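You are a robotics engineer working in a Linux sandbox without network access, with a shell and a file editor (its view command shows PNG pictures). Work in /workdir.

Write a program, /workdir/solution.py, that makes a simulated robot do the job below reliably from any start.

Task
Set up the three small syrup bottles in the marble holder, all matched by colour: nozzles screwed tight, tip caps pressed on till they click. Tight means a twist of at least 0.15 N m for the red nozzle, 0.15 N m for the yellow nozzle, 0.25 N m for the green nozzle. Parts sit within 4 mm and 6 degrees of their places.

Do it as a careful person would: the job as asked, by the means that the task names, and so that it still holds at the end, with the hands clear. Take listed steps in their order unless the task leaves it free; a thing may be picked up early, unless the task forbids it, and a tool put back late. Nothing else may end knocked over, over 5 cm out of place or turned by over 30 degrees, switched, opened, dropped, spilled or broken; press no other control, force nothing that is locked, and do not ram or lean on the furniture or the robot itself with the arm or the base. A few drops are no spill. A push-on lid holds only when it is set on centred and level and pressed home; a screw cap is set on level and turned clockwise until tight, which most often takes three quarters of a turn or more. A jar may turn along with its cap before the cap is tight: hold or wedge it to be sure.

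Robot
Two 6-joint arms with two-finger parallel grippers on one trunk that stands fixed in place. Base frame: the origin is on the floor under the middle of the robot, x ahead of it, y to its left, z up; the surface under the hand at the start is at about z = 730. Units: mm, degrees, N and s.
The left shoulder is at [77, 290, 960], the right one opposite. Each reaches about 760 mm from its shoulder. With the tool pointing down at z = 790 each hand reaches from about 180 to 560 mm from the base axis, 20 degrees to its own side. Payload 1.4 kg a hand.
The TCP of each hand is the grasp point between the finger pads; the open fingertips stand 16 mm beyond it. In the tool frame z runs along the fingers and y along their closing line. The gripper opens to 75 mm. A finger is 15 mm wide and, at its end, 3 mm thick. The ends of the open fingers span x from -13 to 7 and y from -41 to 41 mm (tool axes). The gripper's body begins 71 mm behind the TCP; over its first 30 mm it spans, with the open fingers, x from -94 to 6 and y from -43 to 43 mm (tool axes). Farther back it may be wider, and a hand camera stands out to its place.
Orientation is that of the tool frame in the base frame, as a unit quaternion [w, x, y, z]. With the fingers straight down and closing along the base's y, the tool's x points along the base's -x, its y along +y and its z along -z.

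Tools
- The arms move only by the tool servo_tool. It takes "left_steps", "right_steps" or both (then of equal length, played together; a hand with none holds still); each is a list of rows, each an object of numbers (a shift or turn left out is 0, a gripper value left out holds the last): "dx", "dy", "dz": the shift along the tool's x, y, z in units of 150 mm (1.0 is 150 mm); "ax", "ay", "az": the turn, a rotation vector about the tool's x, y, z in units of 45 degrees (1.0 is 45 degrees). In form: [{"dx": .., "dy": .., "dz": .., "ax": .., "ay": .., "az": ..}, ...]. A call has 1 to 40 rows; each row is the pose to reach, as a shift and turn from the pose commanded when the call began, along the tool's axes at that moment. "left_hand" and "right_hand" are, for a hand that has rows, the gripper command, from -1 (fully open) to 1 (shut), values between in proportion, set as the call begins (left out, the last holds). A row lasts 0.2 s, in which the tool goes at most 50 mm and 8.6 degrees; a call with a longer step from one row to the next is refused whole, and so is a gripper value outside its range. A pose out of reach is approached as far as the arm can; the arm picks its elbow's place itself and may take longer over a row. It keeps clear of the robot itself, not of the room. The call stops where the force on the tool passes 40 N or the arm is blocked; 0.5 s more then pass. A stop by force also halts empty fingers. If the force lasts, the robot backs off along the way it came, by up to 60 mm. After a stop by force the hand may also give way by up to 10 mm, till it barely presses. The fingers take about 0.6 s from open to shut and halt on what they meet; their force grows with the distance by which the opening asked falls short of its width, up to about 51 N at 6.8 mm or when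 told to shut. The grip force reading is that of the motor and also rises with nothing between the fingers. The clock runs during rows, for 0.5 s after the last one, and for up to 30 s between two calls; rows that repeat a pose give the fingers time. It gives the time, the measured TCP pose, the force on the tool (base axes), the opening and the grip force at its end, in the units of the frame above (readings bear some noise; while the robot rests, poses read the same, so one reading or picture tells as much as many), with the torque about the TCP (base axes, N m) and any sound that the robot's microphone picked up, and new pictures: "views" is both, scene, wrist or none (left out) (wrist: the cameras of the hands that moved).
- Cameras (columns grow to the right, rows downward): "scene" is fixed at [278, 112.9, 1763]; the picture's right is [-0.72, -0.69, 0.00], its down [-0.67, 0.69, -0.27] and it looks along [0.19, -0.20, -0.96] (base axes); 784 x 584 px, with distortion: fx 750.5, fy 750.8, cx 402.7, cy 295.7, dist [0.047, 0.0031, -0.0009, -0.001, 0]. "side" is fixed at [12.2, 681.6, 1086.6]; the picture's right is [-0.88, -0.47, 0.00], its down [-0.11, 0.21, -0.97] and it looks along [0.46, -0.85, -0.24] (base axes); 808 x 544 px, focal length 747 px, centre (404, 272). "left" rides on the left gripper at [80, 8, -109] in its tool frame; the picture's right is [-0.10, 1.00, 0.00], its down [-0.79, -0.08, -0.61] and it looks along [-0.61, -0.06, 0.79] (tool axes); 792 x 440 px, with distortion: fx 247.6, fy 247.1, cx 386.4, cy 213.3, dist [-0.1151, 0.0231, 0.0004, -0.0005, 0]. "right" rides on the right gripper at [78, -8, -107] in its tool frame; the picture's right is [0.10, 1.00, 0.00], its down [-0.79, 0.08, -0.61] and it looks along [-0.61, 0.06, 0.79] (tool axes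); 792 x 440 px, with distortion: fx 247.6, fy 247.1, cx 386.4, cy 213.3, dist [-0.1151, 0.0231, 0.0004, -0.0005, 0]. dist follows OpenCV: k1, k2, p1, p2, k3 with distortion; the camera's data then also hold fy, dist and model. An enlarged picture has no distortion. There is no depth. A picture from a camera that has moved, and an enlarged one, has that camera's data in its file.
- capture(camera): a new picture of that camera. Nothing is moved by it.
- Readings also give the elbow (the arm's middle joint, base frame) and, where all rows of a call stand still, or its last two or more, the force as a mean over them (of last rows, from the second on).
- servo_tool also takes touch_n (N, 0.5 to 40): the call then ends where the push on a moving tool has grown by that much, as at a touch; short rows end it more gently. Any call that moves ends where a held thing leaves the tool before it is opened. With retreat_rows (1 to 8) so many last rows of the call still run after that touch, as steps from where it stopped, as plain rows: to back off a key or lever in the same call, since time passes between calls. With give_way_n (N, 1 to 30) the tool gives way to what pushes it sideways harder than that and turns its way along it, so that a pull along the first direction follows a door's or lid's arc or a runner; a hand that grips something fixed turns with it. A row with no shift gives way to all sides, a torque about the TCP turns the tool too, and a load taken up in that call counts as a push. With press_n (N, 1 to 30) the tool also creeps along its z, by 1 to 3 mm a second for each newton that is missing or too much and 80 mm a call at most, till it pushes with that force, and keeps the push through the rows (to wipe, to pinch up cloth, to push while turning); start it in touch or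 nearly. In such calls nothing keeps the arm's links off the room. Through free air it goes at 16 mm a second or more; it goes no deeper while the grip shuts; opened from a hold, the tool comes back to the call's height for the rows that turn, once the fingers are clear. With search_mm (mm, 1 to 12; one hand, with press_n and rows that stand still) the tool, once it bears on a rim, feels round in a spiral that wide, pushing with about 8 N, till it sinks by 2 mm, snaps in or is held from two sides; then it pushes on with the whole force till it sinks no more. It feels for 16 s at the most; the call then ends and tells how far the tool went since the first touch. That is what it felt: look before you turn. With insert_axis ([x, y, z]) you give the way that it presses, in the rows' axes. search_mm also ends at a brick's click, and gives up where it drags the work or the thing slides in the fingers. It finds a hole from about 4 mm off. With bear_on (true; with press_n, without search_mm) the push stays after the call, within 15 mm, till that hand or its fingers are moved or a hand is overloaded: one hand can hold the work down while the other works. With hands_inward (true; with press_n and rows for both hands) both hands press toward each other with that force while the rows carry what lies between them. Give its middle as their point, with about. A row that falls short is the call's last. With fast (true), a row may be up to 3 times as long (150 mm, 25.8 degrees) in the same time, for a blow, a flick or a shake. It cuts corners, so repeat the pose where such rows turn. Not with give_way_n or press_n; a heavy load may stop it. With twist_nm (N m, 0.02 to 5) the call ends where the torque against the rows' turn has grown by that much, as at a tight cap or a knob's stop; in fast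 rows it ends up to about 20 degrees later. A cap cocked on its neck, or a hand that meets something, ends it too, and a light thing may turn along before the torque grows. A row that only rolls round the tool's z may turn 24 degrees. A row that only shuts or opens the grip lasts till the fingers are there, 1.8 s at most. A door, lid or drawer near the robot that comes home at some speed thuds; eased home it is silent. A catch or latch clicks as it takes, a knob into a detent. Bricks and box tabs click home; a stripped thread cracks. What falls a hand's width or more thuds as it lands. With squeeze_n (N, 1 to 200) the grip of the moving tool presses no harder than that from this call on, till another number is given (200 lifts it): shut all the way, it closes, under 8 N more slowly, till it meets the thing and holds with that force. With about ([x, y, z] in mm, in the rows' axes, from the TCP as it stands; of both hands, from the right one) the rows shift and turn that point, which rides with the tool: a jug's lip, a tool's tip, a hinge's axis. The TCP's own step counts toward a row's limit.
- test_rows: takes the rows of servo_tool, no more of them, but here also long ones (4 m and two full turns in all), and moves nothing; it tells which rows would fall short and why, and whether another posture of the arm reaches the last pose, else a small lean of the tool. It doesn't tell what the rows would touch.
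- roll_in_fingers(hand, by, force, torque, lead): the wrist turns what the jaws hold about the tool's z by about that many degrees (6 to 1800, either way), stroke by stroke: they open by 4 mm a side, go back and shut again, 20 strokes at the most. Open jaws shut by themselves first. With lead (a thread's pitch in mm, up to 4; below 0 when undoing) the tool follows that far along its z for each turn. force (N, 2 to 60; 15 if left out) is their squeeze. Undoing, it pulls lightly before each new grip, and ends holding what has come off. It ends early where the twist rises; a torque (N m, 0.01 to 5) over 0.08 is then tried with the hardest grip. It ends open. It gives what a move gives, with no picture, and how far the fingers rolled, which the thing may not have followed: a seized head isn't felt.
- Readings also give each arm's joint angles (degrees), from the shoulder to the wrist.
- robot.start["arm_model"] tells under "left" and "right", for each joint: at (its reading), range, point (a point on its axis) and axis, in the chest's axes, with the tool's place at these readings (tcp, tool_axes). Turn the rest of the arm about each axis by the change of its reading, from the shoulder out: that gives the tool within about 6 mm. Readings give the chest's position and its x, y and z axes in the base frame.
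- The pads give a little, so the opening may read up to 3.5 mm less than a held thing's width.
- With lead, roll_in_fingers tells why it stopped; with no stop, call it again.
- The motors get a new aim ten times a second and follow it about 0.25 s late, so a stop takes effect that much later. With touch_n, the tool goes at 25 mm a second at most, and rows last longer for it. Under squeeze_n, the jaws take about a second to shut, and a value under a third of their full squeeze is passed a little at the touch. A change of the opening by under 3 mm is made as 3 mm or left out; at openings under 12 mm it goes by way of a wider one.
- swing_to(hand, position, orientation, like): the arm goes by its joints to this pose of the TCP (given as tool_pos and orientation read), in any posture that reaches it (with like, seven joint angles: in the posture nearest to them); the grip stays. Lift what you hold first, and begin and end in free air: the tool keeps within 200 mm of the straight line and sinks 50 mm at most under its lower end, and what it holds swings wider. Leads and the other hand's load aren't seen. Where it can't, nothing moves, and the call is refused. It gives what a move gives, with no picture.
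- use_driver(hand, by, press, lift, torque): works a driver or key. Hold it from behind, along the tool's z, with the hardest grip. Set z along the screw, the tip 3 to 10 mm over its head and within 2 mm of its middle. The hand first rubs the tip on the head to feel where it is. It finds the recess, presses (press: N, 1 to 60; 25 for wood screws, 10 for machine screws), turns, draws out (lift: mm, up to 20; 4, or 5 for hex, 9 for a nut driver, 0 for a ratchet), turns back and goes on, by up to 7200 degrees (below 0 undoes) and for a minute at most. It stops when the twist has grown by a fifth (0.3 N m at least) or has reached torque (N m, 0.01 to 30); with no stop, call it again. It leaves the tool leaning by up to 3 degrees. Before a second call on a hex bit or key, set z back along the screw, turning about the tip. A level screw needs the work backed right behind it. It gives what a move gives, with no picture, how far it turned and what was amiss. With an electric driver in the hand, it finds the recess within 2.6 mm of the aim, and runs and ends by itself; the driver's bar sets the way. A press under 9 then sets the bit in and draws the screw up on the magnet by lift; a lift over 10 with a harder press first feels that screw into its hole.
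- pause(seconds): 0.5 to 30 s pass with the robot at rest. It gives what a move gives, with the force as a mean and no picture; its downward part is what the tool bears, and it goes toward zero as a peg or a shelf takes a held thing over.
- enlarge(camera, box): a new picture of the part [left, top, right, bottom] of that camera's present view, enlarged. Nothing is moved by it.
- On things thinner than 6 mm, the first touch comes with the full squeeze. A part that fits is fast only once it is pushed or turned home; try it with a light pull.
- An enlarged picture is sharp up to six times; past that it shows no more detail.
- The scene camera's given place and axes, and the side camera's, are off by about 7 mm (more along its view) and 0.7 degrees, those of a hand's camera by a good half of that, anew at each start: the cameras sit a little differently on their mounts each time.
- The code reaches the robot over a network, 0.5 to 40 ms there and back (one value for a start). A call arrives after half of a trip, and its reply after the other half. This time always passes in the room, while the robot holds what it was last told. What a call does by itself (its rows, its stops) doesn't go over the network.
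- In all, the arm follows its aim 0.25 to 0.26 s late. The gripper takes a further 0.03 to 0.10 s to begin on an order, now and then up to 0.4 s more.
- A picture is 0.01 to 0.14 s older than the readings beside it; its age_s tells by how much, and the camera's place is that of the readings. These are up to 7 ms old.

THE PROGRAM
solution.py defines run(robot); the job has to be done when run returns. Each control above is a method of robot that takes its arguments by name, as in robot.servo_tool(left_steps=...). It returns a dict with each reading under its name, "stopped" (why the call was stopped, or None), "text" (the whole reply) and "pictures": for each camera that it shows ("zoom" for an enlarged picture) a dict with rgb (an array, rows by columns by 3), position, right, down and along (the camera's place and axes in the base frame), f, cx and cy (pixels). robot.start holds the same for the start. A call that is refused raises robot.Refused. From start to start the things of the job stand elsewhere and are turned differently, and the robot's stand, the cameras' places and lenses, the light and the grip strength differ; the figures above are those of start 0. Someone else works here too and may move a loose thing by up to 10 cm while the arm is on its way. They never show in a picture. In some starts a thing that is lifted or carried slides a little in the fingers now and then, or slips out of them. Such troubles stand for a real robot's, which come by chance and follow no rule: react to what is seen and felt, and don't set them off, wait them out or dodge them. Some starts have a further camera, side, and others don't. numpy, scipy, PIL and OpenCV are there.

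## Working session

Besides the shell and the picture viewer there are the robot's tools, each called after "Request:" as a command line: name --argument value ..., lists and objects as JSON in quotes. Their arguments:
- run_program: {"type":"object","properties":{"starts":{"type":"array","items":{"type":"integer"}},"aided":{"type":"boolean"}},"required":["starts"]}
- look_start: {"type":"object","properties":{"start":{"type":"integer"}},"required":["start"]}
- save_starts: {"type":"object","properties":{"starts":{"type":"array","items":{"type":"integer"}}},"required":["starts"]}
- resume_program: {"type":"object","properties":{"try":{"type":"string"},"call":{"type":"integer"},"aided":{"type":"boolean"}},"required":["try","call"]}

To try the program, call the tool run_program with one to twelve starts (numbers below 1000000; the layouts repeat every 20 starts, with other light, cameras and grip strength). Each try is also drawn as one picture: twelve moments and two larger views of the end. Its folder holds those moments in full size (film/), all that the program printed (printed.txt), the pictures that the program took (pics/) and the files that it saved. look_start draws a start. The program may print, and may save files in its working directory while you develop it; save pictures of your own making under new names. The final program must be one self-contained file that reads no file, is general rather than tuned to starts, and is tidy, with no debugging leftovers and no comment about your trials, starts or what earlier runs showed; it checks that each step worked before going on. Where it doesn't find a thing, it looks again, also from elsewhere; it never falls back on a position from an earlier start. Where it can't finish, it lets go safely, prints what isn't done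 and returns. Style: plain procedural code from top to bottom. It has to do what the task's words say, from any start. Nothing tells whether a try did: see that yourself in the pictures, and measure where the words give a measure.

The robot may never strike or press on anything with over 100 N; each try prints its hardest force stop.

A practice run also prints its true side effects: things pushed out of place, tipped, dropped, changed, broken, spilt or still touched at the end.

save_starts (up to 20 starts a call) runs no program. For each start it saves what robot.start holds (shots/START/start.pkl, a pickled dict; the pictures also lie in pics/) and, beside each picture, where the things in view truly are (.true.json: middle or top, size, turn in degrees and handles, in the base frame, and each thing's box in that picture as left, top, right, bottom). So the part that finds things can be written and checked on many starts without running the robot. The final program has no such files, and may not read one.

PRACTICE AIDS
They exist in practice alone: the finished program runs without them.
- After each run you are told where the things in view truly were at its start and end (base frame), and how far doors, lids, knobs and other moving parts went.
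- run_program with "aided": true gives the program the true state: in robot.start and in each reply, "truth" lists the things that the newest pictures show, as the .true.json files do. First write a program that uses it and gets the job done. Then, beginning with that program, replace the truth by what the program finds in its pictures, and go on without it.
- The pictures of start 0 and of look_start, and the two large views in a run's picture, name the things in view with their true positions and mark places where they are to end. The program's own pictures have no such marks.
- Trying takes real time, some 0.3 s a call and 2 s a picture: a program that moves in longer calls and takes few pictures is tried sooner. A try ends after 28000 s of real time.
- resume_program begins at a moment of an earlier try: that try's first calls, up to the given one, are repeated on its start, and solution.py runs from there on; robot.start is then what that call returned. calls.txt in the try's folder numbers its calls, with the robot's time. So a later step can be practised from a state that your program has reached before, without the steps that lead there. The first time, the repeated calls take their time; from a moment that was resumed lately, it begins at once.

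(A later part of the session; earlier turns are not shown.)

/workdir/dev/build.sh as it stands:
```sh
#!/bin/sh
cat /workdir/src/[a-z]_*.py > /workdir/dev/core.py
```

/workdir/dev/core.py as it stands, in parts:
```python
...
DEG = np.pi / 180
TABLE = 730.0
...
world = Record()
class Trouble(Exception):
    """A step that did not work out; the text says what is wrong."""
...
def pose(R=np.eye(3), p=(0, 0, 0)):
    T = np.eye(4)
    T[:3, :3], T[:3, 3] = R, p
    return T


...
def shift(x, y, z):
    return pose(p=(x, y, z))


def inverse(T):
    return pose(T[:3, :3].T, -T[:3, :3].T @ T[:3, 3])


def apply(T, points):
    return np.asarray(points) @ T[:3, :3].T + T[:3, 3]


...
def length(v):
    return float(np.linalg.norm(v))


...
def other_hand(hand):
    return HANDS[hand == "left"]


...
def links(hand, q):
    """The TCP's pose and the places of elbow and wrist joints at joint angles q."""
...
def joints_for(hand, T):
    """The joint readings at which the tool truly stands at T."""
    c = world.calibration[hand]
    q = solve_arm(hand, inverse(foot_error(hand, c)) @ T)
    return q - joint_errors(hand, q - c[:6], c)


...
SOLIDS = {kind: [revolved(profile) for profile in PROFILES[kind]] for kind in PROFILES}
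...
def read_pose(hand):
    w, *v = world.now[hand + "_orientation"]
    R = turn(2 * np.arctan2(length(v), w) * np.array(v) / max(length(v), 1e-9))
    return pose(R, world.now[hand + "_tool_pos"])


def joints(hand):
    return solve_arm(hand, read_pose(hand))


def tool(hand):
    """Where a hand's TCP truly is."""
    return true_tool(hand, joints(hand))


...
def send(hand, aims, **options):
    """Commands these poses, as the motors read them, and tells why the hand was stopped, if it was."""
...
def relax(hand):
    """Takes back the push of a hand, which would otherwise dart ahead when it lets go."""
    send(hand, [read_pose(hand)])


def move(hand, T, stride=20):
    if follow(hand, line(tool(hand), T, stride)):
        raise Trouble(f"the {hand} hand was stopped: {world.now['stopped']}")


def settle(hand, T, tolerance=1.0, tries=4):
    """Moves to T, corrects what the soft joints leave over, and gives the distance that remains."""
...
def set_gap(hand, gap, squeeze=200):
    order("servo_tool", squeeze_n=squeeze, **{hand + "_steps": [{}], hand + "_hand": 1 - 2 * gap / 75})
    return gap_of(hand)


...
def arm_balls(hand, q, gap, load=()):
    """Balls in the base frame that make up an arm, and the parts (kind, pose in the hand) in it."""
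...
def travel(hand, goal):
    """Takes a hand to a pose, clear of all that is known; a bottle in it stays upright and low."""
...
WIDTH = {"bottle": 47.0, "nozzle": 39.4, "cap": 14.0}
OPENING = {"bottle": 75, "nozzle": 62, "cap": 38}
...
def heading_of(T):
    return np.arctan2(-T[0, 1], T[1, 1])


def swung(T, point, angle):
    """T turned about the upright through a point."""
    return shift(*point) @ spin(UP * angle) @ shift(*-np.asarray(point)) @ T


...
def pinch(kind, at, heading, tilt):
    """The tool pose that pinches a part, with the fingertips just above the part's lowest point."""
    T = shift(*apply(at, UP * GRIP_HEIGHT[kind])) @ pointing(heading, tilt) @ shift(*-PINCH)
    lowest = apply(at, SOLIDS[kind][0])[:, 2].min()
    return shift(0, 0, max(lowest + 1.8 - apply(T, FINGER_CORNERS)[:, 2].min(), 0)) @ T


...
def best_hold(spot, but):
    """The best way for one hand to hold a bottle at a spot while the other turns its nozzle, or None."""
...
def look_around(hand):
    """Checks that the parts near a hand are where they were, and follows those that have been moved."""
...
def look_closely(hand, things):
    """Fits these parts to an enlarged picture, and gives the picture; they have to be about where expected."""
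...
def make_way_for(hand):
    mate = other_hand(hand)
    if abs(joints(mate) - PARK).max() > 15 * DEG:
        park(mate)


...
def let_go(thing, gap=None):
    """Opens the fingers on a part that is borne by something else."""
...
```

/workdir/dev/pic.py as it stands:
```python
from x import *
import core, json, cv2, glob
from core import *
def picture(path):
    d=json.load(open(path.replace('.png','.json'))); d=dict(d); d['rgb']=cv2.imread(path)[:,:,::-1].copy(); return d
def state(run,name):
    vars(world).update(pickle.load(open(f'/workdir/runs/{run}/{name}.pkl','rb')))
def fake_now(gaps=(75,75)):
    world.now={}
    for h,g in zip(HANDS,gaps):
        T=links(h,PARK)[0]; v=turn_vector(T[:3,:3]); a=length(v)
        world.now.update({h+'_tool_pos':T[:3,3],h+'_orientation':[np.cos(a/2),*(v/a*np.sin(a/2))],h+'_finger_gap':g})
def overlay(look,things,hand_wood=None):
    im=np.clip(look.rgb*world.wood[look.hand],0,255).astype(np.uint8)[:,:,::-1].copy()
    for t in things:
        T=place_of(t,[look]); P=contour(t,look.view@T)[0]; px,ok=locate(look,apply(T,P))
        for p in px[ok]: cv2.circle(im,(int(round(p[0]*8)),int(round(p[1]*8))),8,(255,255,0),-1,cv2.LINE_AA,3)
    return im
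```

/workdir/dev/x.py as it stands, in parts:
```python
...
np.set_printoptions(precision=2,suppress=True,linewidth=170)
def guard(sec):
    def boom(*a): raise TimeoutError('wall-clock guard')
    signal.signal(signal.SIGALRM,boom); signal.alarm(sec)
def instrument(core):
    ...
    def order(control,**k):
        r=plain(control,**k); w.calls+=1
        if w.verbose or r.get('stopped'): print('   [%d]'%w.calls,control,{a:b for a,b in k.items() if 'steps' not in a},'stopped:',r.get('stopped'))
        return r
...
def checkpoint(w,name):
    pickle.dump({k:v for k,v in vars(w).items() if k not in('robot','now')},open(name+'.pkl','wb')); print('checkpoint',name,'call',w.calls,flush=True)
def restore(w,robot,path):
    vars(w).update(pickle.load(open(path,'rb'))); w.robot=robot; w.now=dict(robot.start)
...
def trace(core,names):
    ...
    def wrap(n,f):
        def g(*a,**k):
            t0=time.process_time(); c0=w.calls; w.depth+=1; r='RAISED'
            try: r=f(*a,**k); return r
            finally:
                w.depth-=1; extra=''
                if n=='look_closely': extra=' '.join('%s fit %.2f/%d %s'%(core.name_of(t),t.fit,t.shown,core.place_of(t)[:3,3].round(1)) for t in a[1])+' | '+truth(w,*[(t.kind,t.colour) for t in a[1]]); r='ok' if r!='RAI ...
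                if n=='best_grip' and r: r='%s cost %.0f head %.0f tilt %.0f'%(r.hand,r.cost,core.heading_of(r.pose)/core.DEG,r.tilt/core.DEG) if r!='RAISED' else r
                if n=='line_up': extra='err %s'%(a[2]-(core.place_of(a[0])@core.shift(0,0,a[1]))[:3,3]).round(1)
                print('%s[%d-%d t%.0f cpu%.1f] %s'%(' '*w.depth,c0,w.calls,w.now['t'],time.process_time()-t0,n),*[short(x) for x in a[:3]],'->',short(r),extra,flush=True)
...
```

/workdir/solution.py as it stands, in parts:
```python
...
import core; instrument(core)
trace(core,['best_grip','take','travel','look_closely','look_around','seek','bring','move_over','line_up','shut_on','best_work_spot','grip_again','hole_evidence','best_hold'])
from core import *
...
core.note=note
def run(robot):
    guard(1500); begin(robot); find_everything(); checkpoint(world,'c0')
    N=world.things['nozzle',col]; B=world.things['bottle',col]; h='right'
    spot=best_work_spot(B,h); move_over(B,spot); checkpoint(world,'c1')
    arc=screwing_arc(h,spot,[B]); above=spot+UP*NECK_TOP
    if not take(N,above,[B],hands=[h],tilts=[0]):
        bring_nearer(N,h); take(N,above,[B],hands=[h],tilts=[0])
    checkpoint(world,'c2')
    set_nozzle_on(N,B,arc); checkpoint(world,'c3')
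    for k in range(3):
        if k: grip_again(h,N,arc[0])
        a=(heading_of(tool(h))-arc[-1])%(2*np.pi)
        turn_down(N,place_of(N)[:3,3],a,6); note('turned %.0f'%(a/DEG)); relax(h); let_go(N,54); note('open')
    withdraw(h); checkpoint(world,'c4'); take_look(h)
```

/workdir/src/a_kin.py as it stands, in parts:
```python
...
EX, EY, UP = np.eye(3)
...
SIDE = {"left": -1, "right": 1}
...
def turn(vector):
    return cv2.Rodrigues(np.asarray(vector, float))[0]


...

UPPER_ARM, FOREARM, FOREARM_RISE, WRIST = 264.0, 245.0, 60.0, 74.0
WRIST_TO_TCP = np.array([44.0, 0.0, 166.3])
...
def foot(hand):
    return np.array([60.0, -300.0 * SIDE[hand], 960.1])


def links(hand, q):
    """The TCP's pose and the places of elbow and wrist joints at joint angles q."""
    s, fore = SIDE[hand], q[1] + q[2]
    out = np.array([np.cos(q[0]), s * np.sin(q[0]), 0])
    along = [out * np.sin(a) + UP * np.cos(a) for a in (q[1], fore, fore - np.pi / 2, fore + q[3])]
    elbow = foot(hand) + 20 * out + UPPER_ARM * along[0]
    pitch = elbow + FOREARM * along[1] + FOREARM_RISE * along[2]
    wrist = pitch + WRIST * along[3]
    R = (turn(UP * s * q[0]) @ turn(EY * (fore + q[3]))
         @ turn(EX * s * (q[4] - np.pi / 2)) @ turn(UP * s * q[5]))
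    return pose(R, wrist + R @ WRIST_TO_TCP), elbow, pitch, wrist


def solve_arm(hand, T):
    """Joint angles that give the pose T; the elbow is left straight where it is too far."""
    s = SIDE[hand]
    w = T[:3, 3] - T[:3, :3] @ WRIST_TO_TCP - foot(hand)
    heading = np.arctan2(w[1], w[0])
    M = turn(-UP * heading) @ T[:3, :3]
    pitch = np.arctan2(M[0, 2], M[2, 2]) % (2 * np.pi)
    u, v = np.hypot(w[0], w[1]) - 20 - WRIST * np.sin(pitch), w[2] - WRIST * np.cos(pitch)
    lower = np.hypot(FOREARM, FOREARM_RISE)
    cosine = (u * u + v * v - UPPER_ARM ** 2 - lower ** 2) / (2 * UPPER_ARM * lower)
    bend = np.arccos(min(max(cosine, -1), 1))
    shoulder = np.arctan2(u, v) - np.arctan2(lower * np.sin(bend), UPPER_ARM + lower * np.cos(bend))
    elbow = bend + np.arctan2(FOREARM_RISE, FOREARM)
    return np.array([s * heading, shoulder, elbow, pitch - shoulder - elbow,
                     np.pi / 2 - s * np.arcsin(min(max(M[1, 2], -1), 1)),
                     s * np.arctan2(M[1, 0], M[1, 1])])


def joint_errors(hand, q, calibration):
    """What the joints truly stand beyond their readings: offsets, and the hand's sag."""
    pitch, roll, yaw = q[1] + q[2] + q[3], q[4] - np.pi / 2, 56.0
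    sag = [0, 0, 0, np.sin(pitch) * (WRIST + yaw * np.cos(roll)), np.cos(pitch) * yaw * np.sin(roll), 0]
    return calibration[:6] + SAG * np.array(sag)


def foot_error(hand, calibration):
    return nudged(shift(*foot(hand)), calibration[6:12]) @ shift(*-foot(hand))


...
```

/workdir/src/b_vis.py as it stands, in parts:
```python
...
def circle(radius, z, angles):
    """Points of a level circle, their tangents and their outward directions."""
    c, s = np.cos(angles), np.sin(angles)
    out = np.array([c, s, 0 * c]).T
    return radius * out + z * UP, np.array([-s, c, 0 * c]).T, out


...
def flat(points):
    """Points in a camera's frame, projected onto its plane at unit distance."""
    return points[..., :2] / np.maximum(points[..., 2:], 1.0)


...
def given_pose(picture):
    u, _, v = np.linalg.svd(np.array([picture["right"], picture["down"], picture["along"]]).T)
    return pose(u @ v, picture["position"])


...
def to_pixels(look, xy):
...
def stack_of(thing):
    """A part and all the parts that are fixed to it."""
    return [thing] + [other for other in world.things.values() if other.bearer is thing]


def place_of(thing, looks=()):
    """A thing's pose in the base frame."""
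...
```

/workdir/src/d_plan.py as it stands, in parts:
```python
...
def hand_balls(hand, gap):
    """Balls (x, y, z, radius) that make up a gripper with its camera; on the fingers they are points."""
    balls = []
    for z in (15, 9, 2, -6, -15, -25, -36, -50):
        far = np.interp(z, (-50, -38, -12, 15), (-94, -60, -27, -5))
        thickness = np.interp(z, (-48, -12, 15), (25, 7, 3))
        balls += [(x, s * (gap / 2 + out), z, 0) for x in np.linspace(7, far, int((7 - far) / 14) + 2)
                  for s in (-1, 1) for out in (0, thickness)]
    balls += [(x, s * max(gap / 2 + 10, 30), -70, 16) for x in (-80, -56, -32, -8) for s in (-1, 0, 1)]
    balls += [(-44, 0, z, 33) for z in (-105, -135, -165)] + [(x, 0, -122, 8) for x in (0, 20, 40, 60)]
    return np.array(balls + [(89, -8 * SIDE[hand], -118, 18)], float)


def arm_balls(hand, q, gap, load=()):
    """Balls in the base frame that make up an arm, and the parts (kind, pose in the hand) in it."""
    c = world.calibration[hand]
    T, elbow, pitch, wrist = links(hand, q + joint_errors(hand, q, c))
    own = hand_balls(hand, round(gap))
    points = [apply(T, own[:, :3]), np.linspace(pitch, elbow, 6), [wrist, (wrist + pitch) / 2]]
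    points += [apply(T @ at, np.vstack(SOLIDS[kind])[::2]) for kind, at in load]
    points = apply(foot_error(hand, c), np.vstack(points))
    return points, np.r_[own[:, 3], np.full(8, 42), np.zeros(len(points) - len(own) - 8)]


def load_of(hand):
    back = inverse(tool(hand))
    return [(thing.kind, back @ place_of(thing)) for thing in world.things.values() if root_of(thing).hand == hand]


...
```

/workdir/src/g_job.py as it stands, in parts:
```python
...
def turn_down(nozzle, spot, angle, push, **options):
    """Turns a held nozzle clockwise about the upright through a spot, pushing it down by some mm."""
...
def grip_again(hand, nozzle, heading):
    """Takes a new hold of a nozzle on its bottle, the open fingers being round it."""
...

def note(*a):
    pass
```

```bash
cd /workdir
python3 - <<'E'
p='src/g_job.py'; s=open(p).read()
s=s.replace('''def note(''','''def steady(nozzle):
    """One hand takes hold of a nozzle's bottle from the side; gives the plan of that hold."""
    stack = stack_of(nozzle)
    for _ in range(3):
        spot = np.r_[nozzle.at[:2, 3], TABLE]
        hold = best_hold(spot, stack)
        if hold is None:
            break
        make_way_for(hold.hand)
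        set_gap(hold.hand, OPENING["bottle"])
        travel(hold.hand, hold.pose @ shift(0, 0, -35))
        look_around(hold.hand)
        if length(nozzle.at[:2, 3] - spot[:2]) < 12:
            look_closely(hold.hand, [nozzle])
            settle(hold.hand, shift(*nozzle.at[:2, 3] - spot[:2], 0) @ hold.pose, 1.2)
            if abs(set_gap(hold.hand, 0, 35) - WIDTH["bottle"]) < 5:
                return hold
            break
    raise Trouble(f"the {nozzle.colour} bottle can't be held")


def note(''')
open(p,'w').write(s)
p='dev/x.py'; s=open(p).read()
s=s.replace("                if n=='line_up'","                if n in('best_hold','steady') and r and r!='RAISED': r='%s cost %.0f head %.0f arc %d z %.0f'%(r.hand,r.cost,core.heading_of(r.pose)/core.DEG,len(r.arc),r.pose[2,3]-730)\n                if n=='line_up'")
s=s.replace("def guard(sec):\n","def guard(sec):\n    sys.stdout=open('log.txt','w',buffering=1)\n")
open(p,'w').write(s)
E
sh dev/build.sh
python3 - <<'E'
s=open('/workdir/solution.py').read()
s=s[:s.index('def run')].replace("'best_hold']","'steady']")+'''
def run(robot):
    guard(1500); restore(world,robot,'/workdir/runs/011_start0/c4.pkl'); world.calls=91
    N=world.things['nozzle',col]; B=world.things['bottle',col]
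    hold=steady(N); h=other_hand(hold.hand); checkpoint(world,'c5')
    set_gap(h,54); travel(h,shift(0,0,25)@pinch('nozzle',N.at,hold.arc[0],0)); look_closely(h,[N]); move(h,pinch('nozzle',N.at,hold.arc[0],0))
    for k in range(9):
        grip_again(h,N,hold.arc[0]); note('gripped'); spot=place_of(N)[:3,3]; print('arc',len(hold.arc))
        s=turn_down(N,spot,hold.arc[0]-hold.arc[-1],3,twist_nm=0.15); note('turned'); print(world.now['text'][:300] if s else '', world.now['left_ft_torque'],world.now['left_wrist_force'])
        if s: break
        relax(h); let_go(N,54)
    checkpoint(world,'c6'); order('capture',camera='side'); order('capture',camera='scene')
'''
open('/workdir/solution.py','w').write(s)
E
```

```text
(no output)
```

Request:
resume_program --try "011_start0" --call 91 --aided true

```text
start 0: the program ran to its end; ended at 274 s after 74 calls; force stops 0; side effects: spilled 63 ml or g; syrup red is still touched; syrup red nozzle is still touched; something was spilt; picture: runs/012_start0/film.png
truly, at the start (base frame, mm): syrup holder middle [516.0, 60.0, 748.0], turned 32.0 degrees; small hibiscus syrup bottle middle [348.0, 172.0, 790.0], turned -35.0 degrees; small tea syrup bottle middle [416.0, 265.0, 790.0], turned -103.0 degrees; small mint syrup bottle middle [537.0, 222.0, 790.0], turned -72.0 degrees; red nozzle middle [576.0, -260.0, 749.0], turned -46.0 degrees; red tip cap middle [484.0, -183.0, 737.0], turned -21.0 degrees; yellow nozzle middle [331.0, -96.0, 749.0], turned -42.0 degrees; yellow tip cap middle [565.0, -159.0, 737.0], turned -176.0 degrees; green nozzle middle [398.0, -132.0, 749.0], turned 95.0 degrees; green tip cap middle [457.0, -78.0, 737.0], turned 5.0 degrees; infuser basket middle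 [324.0, -485.0, 757.0], turned -90.0 degrees; little teapot middle [367.0, -580.0, 771.0], turned 0.0 degrees; little cup middle [377.0, -405.0, 755.0], turned -90.0 degrees; little teapot lid middle [427.0, -485.0, 746.0], turned -90.0 degrees; timer pillar middle [384.0, 385.0, 787.0], turned -90.0 degrees; thumb nut middle [312.0, 395.0, 738.0], turned -90.0 degrees
truly, at the end (base frame, mm): syrup holder middle [516.0, 60.0, 748.0], turned 32.0 degrees; small hibiscus syrup bottle middle [306.0, 70.0, 790.0], turned 6.0 degrees; small tea syrup bottle middle [440.0, 194.0, 754.0], turned -163.0 degrees; small mint syrup bottle middle [537.0, 222.0, 790.0], turned -72.0 degrees; red nozzle middle [305.0, 70.0, 857.0], turned 174.0 degrees; red tip cap middle [484.0, -183.0, 737.0], turned -21.0 degrees; yellow nozzle middle [331.0, -96.0, 749.0], turned -42.0 degrees; yellow tip cap middle [565.0, -159.0, 737.0], turned -176.0 degrees; green nozzle middle [398.0, -132.0, 749.0], turned 95.0 degrees; green tip cap middle [457.0, -78.0, 737.0], turned 5.0 degrees; timer pillar middle [384.0, 385.0, 787.0], turned -90.0 degrees; thumb nut middle [312.0, 395.0, 738.0], turned -90.0 degrees; peg board middle [384.0, 420.0, 747.0], turned -90.0 degrees; timer pillar middle [384.0, 455.0, 787.0], turned -90.0 degrees
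```

```bash
cd /workdir; d=$(ls -d runs/* | tail -1); echo $d; grep -v "shut_on\|grip_again" $d/log.txt | cut -c1-330; ls $d/pics | tail -4
```

```text
runs/012_start0
 [91-92 t179 cpu0.1] travel right [ 281.7 -460.1  964.5] -> None 
 [93-95 t189 cpu0.1] travel left [316.3 114.2 820.9] -> None 
 [95-96 t189 cpu0.1] look_around left -> None 
 [96-97 t189 cpu0.0] look_closely left ['red nozzle'] -> ok red nozzle fit 0.55/66 [307.2  75.  841.8] | rN [310, 76, 860] y-166 t0
[91-102 t196 cpu0.5] steady red nozzle -> left cost 16 head 82 arc 7 z 78 
checkpoint c5 call 102
[103-104 t203 cpu0.1] travel right [308.2  75.1 883.3] -> None 
[104-105 t203 cpu0.1] look_closely right ['red nozzle'] -> ok red nozzle fit 0.98/44 [308.5  68.4 842.6] | rN [307, 70, 860] y-162 t0
 [107-108 t205 cpu0.0] look_closely right ['red nozzle'] -> ok red nozzle fit 0.98/50 [309.3  67.3 842.9] | rN [307, 70, 860] y-162 t0
  * gripped q7 45 N [308.6  66.8 842.8] F [-0.1 -1.2  0.5] Mz -0.02 j7 -0.03 gap 38.1 rB [307, 70, 790] y6 t0 rN [308, 70, 860] y-162 t0
arc 7
  * turned q7 103 N [309.4  68.6 842.1] F [1.6 2.5 1.8] Mz 0.07 j7 0.05 gap 38.1 rB [307, 70, 790] y6 t0 rN [307, 70, 860] y138 t0
 [0.09, -0.04, -0.03] [-0.2, -0.7, -0.3]
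 [116-117 t216 cpu0.0] look_closely right ['red nozzle'] -> ok red nozzle fit 0.98/50 [307.   68.3 842. ] | rN [307, 70, 860] y138 t0
  * gripped q7 46 N [306.4  67.9 842.2] F [ 0.1 -0.6  0.9] Mz 0.02 j7 -0.05 gap 37.7 rB [307, 70, 790] y6 t0 rN [307, 70, 860] y138 t0
arc 7
  * turned q7 104 N [306.9  69.8 841.7] F [3.4 4.6 1.9] Mz 0.06 j7 0.18 gap 37.7 rB [307, 70, 790] y6 t0 rN [306, 70, 859] y79 t0
 [-0.03, 0.0, -0.01] [-0.3, -0.2, 0.2]
 [123-124 t226 cpu0.0] look_closely right ['red nozzle'] -> ok red nozzle fit 0.92/49 [306.5  67.9 841.6] | rN [306, 70, 859] y79 t0
  * gripped q7 46 N [306.   67.6 842.8] F [2.1 1.9 1.6] Mz 0.03 j7 0.04 gap 37.9 rB [307, 70, 790] y6 t0 rN [306, 70, 859] y79 t0
arc 7
  * turned q7 104 N [307.4  68.4 842. ] F [-2.3 -4.1  0.6] Mz 0.03 j7 -0.22 gap 37.9 rB [307, 70, 790] y6 t1 rN [306, 70, 859] y20 t1
 [-0.22, 0.0, -0.04] [0.2, 0.9, 0.0]
 [132-133 t237 cpu0.1] look_closely right ['red nozzle'] -> ok red nozzle fit 0.88/50 [305.7  68.3 841.6] | rN [306, 70, 859] y20 t1
  * gripped q7 46 N [305.3  67.2 841.8] F [ 0.7 -0.2  1.3] Mz 0.05 j7 -0.06 gap 38.1 rB [307, 70, 790] y6 t1 rN [306, 70, 859] y20 t1
arc 7
  * turned q7 104 N [305.7  69.3 840.9] F [1.  1.2 1.7] Mz 0.03 j7 0.04 gap 38.1 rB [306, 70, 790] y6 t1 rN [305, 70, 859] y-39 t1
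 [-0.06, -0.08, -0.03] [-0.2, -0.1, -0.1]
 [139-140 t246 cpu0.1] look_closely right ['red nozzle'] -> ok red nozzle fit 0.90/48 [305.4  67.9 840.7] | rN [306, 70, 859] y-39 t1
  * gripped q7 46 N [305.4  67.1 840.3] F [-0.4  0.7 -0.4] Mz 0.02 j7 0.01 gap 38.1 rB [307, 70, 790] y6 t1 rN [306, 70, 859] y-39 t1
arc 7
  * turned q7 104 N [305.9  69.4 839.5] F [ 1.1 -0.4  1.8] Mz 0.04 j7 -0.01 gap 38.1 rB [306, 70, 790] y6 t1 rN [305, 70, 858] y-99 t1
 [-0.18, -0.02, -0.07] [0.8, 0.5, 0.2]
 [148-149 t257 cpu0.0] look_closely right ['red nozzle'] -> ok red nozzle fit 0.90/50 [305.9  67.8 839.9] | rN [306, 70, 858] y-99 t1
  * gripped q7 46 N [305.6  67.4 839.8] F [1.3 1.8 0.7] Mz 0.00 j7 0.07 gap 37.7 rB [307, 70, 790] y6 t1 rN [306, 70, 858] y-99 t1
arc 7
  * turned q7 105 N [306.2  69.8 838.9] F [3.  1.4 3.1] Mz 0.11 j7 0.03 gap 37.7 rB [306, 70, 790] y6 t1 rN [306, 70, 858] y-159 t1
 [0.05, -0.09, -0.04] [0.1, -0.2, -0.5]
 [157-158 t268 cpu0.1] look_closely right ['red nozzle'] -> ok red nozzle fit 0.96/51 [306.   68.3 839.4] | rN [306, 70, 858] y-159 t1
  * gripped q7 46 N [306.8  68.2 841.5] F [ 0.2 -0.5  0.9] Mz 0.01 j7 -0.03 gap 38.1 rB [307, 70, 790] y6 t1 rN [306, 70, 858] y-159 t1
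arc 7
   [163] servo_tool {'twist_nm': 0.15} stopped: stopped in row 5 (right hand): the torque grew by the amount asked; the commanded pose is now the measured one
  * turned q7 72 N [307.4  67.5 841.4] F [0.1 0.4 0.9] Mz -0.16 j7 0.18 gap 38.1 rB [306, 70, 790] y6 t1 rN [305, 70, 857] y174 t1
t: 273.4
left_tool_pos: [305.3, 77.0, 803.8]
left_orientation: [-0.4, -0.543, 0.64, -0.368]
left_wrist_force: [0.4, 0.0, -0.4]
left_ft_torque: [0.06, 0.0, 0.13]
left_finger_gap: 45.1
left_gripper_force: 30.2
left_joint angles: [11.5, 43.9, 0.0, 136.5, -10.2, 24.5, 98.4]
left_elbow: [259.0, 259.0, 11 [0.06, 0.0, 0.13] [0.4, 0.0, -0.4]
checkpoint c6 call 163
195_side.json
195_side.png
196_scene.json
196_scene.png
```

View /workdir/runs/012_start0/film.png

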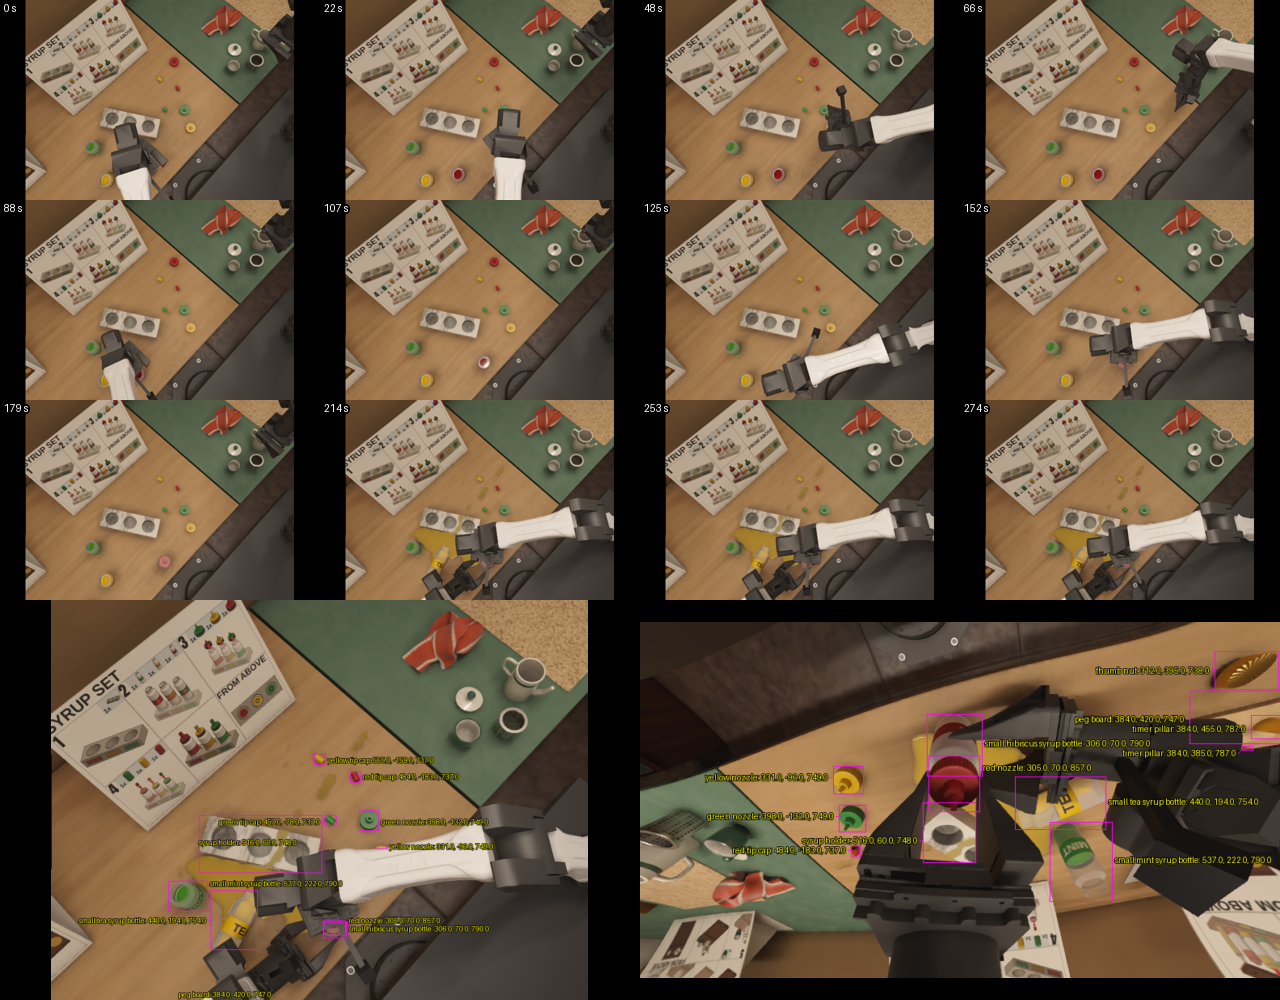

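```bash
cd /workdir; ls runs/012_start0/film runs/012_start0/pics | tr '\n' ' '; sed -n 88,100p runs/012_start0/calls.txt
```

```text
runs/012_start0/film: 00_0s.png 01_22s.png 02_48s.png 03_66s.png 04_88s.png 05_107s.png 06_125s.png 07_152s.png 08_179s.png 09_214s.png 10_253s.png 11_274s.png  runs/012_start0/pics: 121_left.json 121_left.png 122_zoom.json 122_zoom.png 131_zoom.json 131_zoom.png 134_zoom.json 134_zoom.png 144_zoom.json 144_zoom.png 152_zoom.json 152_zoom.png 161_zoom.json 161_zoom.png 169_zoom.json 169_zoom.png 179_zoom.json 179_zoom.png 189_zoom.json 189_zoom.png 195_side.json 195_side.png 196_scene.json 196_scene.png 88 167.5 s servo_tool
89 168.2 s servo_tool
90 169.1 s servo_tool
91 170.3 s servo_tool
92 179.1 s servo_tool
93 179.8 s servo_tool
94 188.5 s servo_tool
95 189.3 s servo_tool
96 189.3 s capture
97 189.4 s enlarge
98 190.8 s servo_tool
99 191.8 s servo_tool
100 192.7 s servo_tool
```

```bash
cd /workdir/dev; cat > t24.py <<'E'
from pic import *
state('012_start0','c6')
ims=[]
qs={'left':np.array([11.5,43.9,136.5,-10.2,24.5,98.4])*DEG}
def draw(path,qs,crop,sc):
    p=picture(path); V=inverse(given_pose(p)); im=cv2.resize(p['rgb'][:,:,::-1],None,fx=sc,fy=sc,interpolation=cv2.INTER_CUBIC)
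    im=(255*(im/255.)**0.6).astype(np.uint8).copy()
    look=Record(f=np.array([p['f'],p.get('fy',p['f'])]),centre=np.array([p['cx'],p['cy']]),distortion=p.get('dist',np.zeros(5)))
    for h,(q,g) in qs.items():
        P,r=arm_balls(h,q,g); S=apply(V,P); px=to_pixels(look,flat(S))*sc
        for a,b,z in zip(px,r,S[:,2]): cv2.circle(im,(int(a[0]),int(a[1])),max(1,int(b*p['f']/z*sc)),(0,255,255),1)
    x0,y0,x1,y1=[int(v*sc) for v in crop]; return im[y0:y1,x0:x1]
q=qs['left']; print(links('left',q)[0][:3,3],links('left',q)[1:])
a=draw('../runs/012_start0/pics/195_side.png',{'left':(q,47)},(200,0,808,544),1.5)
b=draw('../runs/012_start0/pics/196_scene.png',{'left':(q,47)},(200,380,500,584),2.5)
c=np.zeros((a.shape[0],b.shape[1],3),np.uint8); c[:b.shape[0]]=b
cv2.imwrite('v.png',np.hstack([a,c]))
E
python3 t24.py
```

```text
[305.78  77.15 804.16] (array([ 258.98,  259.52, 1150.33]), array([316.1 , 247.9 , 904.91]), array([328.44, 245.38, 831.99]))
```

View /workdir/dev/v.png

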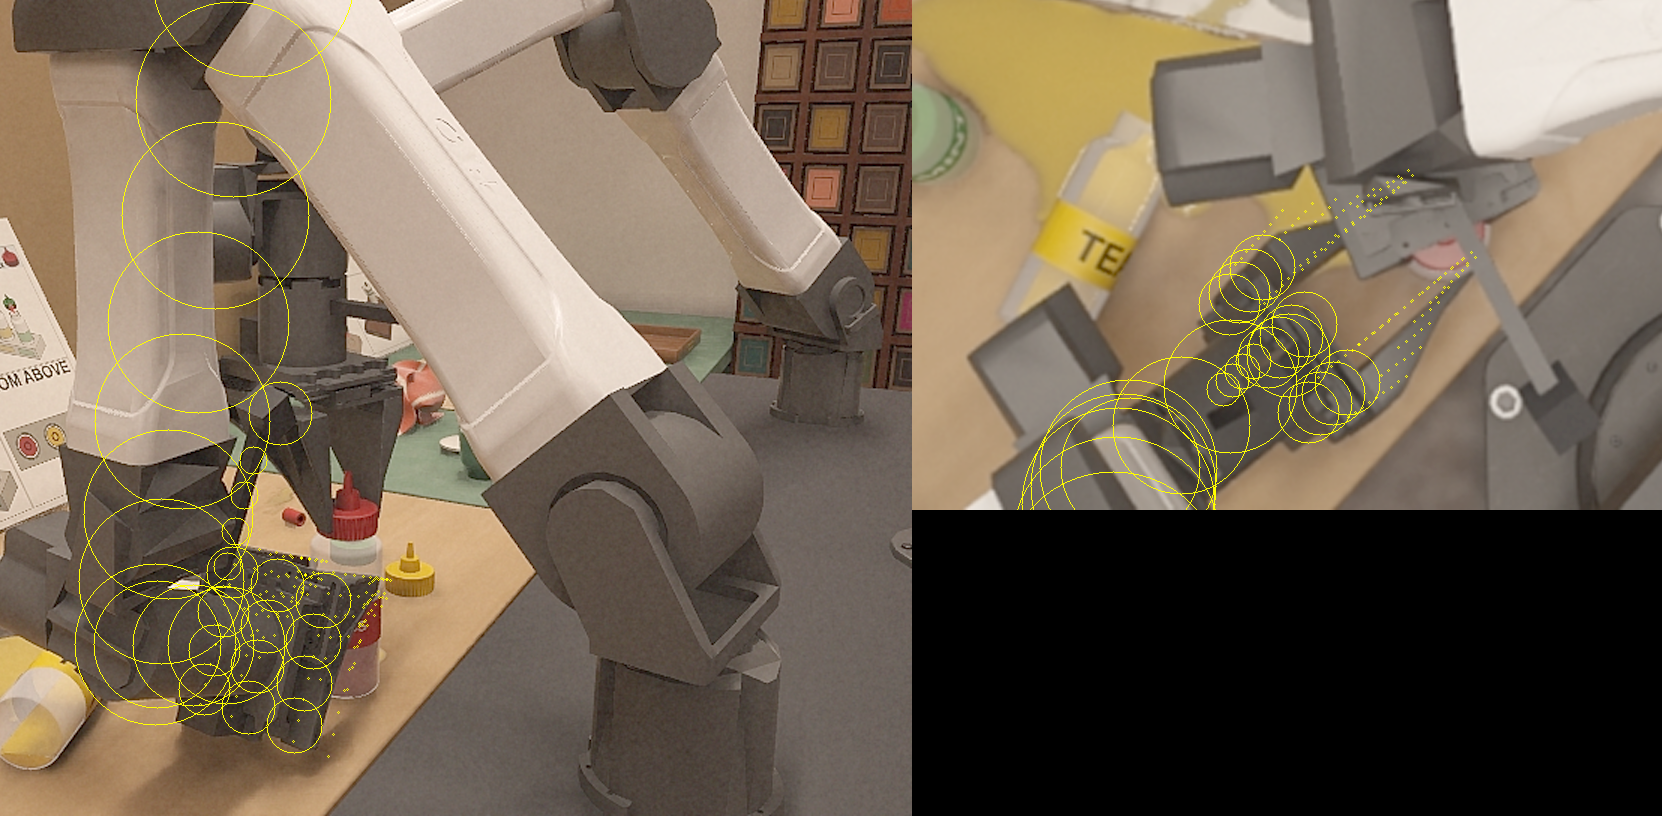

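```bash
cd /workdir; python3 - <<'E'
p='src/a_kin.py'; s=open(p).read()
a=s.index('def links'); b=s.index('def solve_arm')
s=s[:a]+'''def links(hand, q):
    """The TCP's pose at joint angles q, and the ends of the forearm and of the wrist's motor."""
    s, fore = SIDE[hand], q[1] + q[2]
    out = np.array([np.cos(q[0]), s * np.sin(q[0]), 0])
    angles = np.array([q[1], fore - np.pi / 2, fore, fore + q[3], fore + q[3] - np.pi / 2])[:, None]
    sizes = np.array([UPPER_ARM, FOREARM_RISE, FOREARM, WRIST, WRIST_MOTOR])[:, None]
    chain = foot(hand) + 20 * out + np.cumsum(sizes * (out * np.sin(angles) + UP * np.cos(angles)), 0)
    R = (turn(UP * s * q[0]) @ turn(EY * (fore + q[3]))
         @ turn(EX * s * (q[4] - np.pi / 2)) @ turn(UP * s * q[5]))
    return pose(R, chain[3] + R @ WRIST_TO_TCP), chain[1:]


'''+s[b:]
s=s.replace("UPPER_ARM, FOREARM, FOREARM_RISE, WRIST = 264.0, 245.0, 60.0, 74.0","UPPER_ARM, FOREARM, FOREARM_RISE, WRIST, WRIST_MOTOR = 264.0, 245.0, 60.0, 74.0, 70.0")
open(p,'w').write(s)
p='src/d_plan.py'; s=open(p).read()
a=s.index('def arm_balls'); b=s.index('def load_of')
s=s[:a]+'''def arm_balls(hand, q, gap, load=()):
    """Balls in the base frame that make up an arm, and the parts (kind, pose in the hand) in it."""
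    c = world.calibration[hand]
    T, (elbow, pitch, wrist, motor) = links(hand, q + joint_errors(hand, q, c))
    own = hand_balls(hand, round(gap))
    arm = np.vstack([np.linspace(elbow, pitch, 7), (wrist + pitch) / 2, np.linspace(wrist, motor, 3)])
    points = [apply(T, own[:, :3]), arm] + [apply(T @ at, np.vstack(SOLIDS[kind])[::2]) for kind, at in load]
    points = apply(foot_error(hand, c), np.vstack(points))
    return points, np.r_[own[:, 3], np.full(len(arm), 41), np.zeros(len(points) - len(own) - len(arm))]


'''+s[b:]
open(p,'w').write(s)
E
sh dev/build.sh; cd dev; python3 - <<'E'
s=open('t24.py').read()
s=s[:s.index("q=qs['left']")]+'''
q=qs['left']; qr=np.array([55,40,66,75,90,72])*DEG
import re
a=draw('../runs/012_start0/pics/195_side.png',{'left':(q,47)},(100,100,508,544),1.8)
q0=np.array([30.0,13.9,94.1,72.0,89.6,29.8])*DEG
b=draw('../start0/pics/000_side.png',{'left':(q0,75)},(220,0,560,300),2.6)
d=draw('../start0/pics/000_scene.png',{'left':(q0,75)},(200,330,450,584),2.2)
H=800; pad=lambda im: np.vstack([im,np.zeros((H-len(im),im.shape[1],3),np.uint8)])
cv2.imwrite('v.png',np.hstack([pad(a),pad(b),pad(d)]))
'''
open('t24.py','w').write(s)
E
python3 t24.py
```

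```text
(no output)
```

View /workdir/dev/v.png

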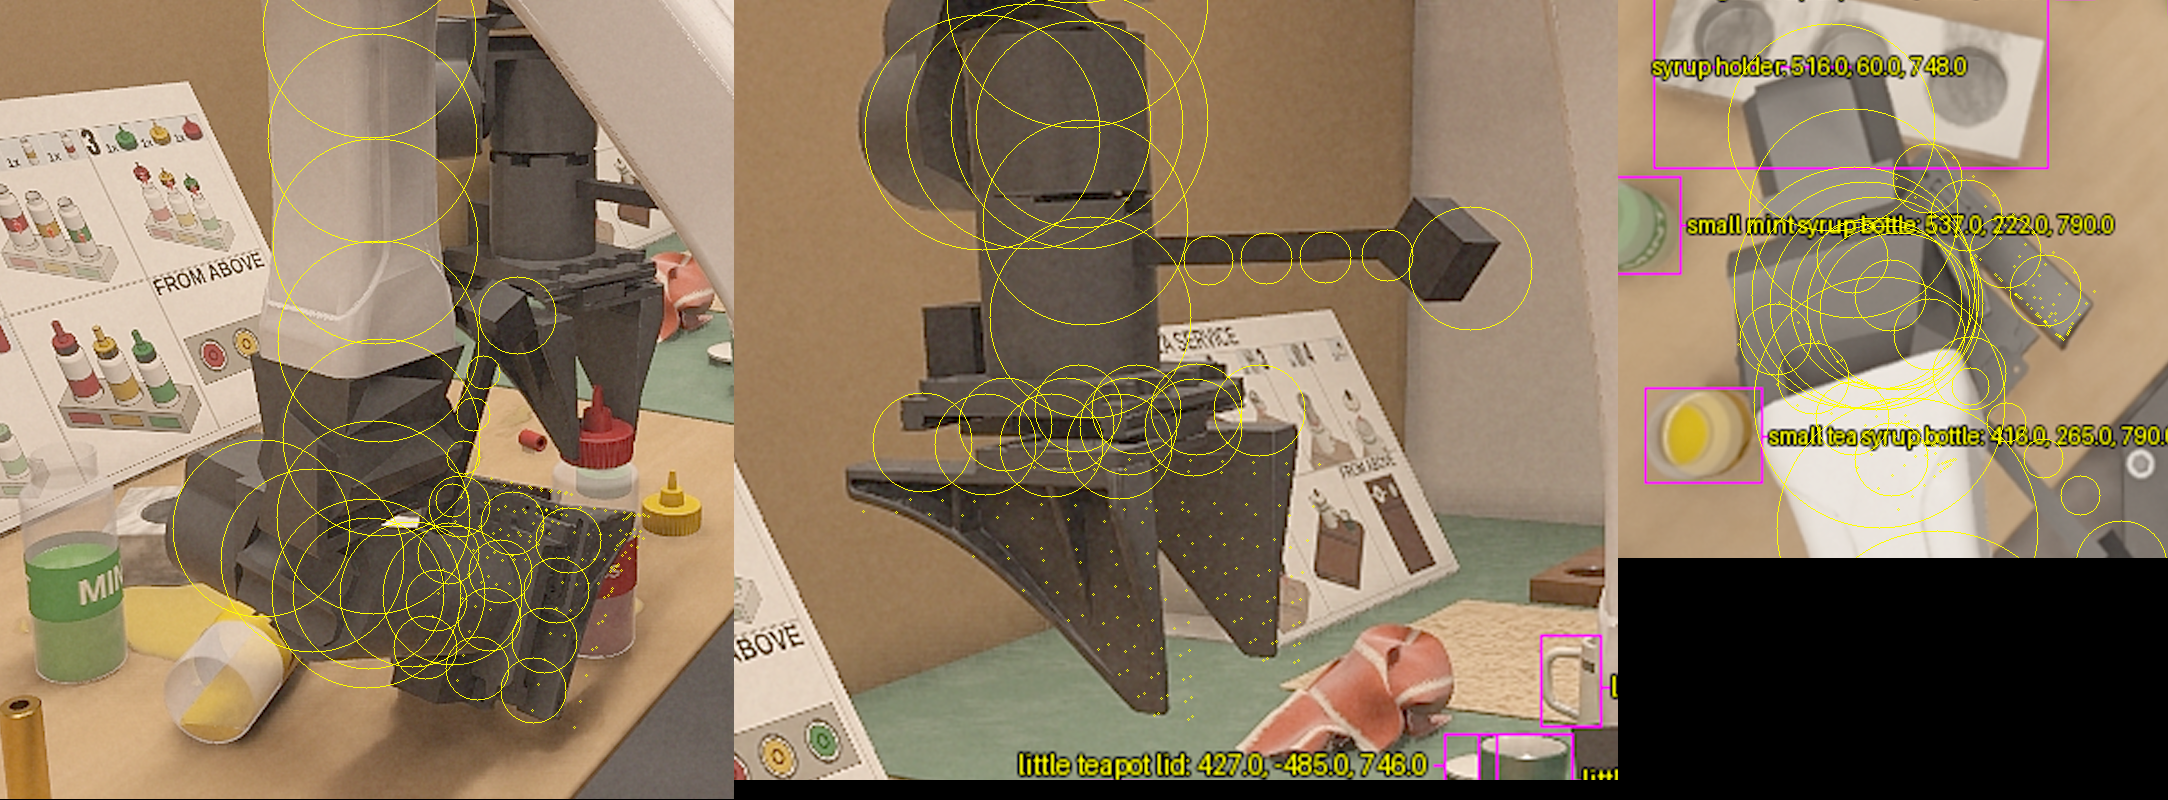

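```bash
cd /workdir; sed -i 's/return np.array(balls + \[(89, -8 \* SIDE\[hand\], -118, 18)\], float)/return np.array(balls + [(-80, 0, -98, 16), (89, -8 * SIDE[hand], -118, 18)], float)/' src/d_plan.py; sh dev/build.sh
python3 - <<'E'
s=open('/workdir/solution.py').read()
s=s[:s.index('def run')]+'''
def run(robot):
    guard(1500); restore(world,robot,'/workdir/runs/012_start0/c6.pkl'); world.calls=163
    N=world.things['nozzle',col]; B=world.things['bottle',col]; h='right'
    set_gap(h,0,200); set_gap('left',0,200)
    let_go(N,54); a=heading_of(tool(h)); grip_again(h,N,a+35*DEG); set_gap(h,0,200)
    spot=place_of(N)[:3,3]; T=tool(h); world.aim[h]=read_pose(h); 
    for k in range(1,24):
        s=send(h,[links(h,joints_for(h,swung(T,spot,-k*3*DEG)))[0]]*2); note('cmd %d'%(3*k)); 
        print('     L',world.now['left_ft_torque'],(joints('left')/DEG).round(1),[l for l in world.now['text'].split('\\n') if 'sound' in l or 'hear' in l])
        if s: break
    print(world.now['text'])
'''
open('/workdir/solution.py','w').write(s)
E
```

```text
(no output)
```

Request:
resume_program --try "012_start0" --call 163 --aided true

```text
start 0: the program ran to its end; ended at 297 s after 24 calls; force stops 0; side effects: spilled 63 ml or g; syrup red nozzle is still touched; something was spilt; picture: runs/013_start0/film.png
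truly, at the start (base frame, mm): syrup holder middle [516.0, 60.0, 748.0], turned 32.0 degrees; small hibiscus syrup bottle middle [348.0, 172.0, 790.0], turned -35.0 degrees; small tea syrup bottle middle [416.0, 265.0, 790.0], turned -103.0 degrees; small mint syrup bottle middle [537.0, 222.0, 790.0], turned -72.0 degrees; red nozzle middle [576.0, -260.0, 749.0], turned -46.0 degrees; red tip cap middle [484.0, -183.0, 737.0], turned -21.0 degrees; yellow nozzle middle [331.0, -96.0, 749.0], turned -42.0 degrees; yellow tip cap middle [565.0, -159.0, 737.0], turned -176.0 degrees; green nozzle middle [398.0, -132.0, 749.0], turned 95.0 degrees; green tip cap middle [457.0, -78.0, 737.0], turned 5.0 degrees; infuser basket middle [324.0, -485.0, 757.0], turned -90.0 degrees; little teapot middle [367.0, -580.0, 771.0], turned 0.0 degrees; little cup middle [377.0, -405.0, 755.0], turned -90.0 degrees; little teapot lid middle [427.0, -485.0, 746.0], turned -90.0 degrees; timer pillar middle [384.0, 385.0, 787.0], turned -90.0 degrees; thumb nut middle [312.0, 395.0, 738.0], turned -90.0 degrees
truly, at the end (base frame, mm): syrup holder middle [516.0, 60.0, 748.0], turned 32.0 degrees; small hibiscus syrup bottle middle [302.0, 49.0, 791.0], turned -28.0 degrees; small tea syrup bottle middle [440.0, 194.0, 754.0], turned -163.0 degrees; small mint syrup bottle middle [537.0, 222.0, 790.0], turned -72.0 degrees; red nozzle middle [303.0, 53.0, 858.0], turned 130.0 degrees; red tip cap middle [484.0, -183.0, 737.0], turned -21.0 degrees; yellow nozzle middle [331.0, -96.0, 749.0], turned -42.0 degrees; yellow tip cap middle [565.0, -159.0, 737.0], turned -176.0 degrees; green nozzle middle [398.0, -132.0, 749.0], turned 95.0 degrees; green tip cap middle [457.0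, -78.0, 737.0], turned 5.0 degrees; timer pillar middle [384.0, 385.0, 787.0], turned -90.0 degrees; thumb nut middle [312.0, 395.0, 738.0], turned -90.0 degrees; peg board middle [384.0, 420.0, 747.0], turned -90.0 degrees; timer pillar middle [384.0, 455.0, 787.0], turned -90.0 degrees; thumb nut middle [312.0, 470.0, 738.0], turned -90.0 degrees
```

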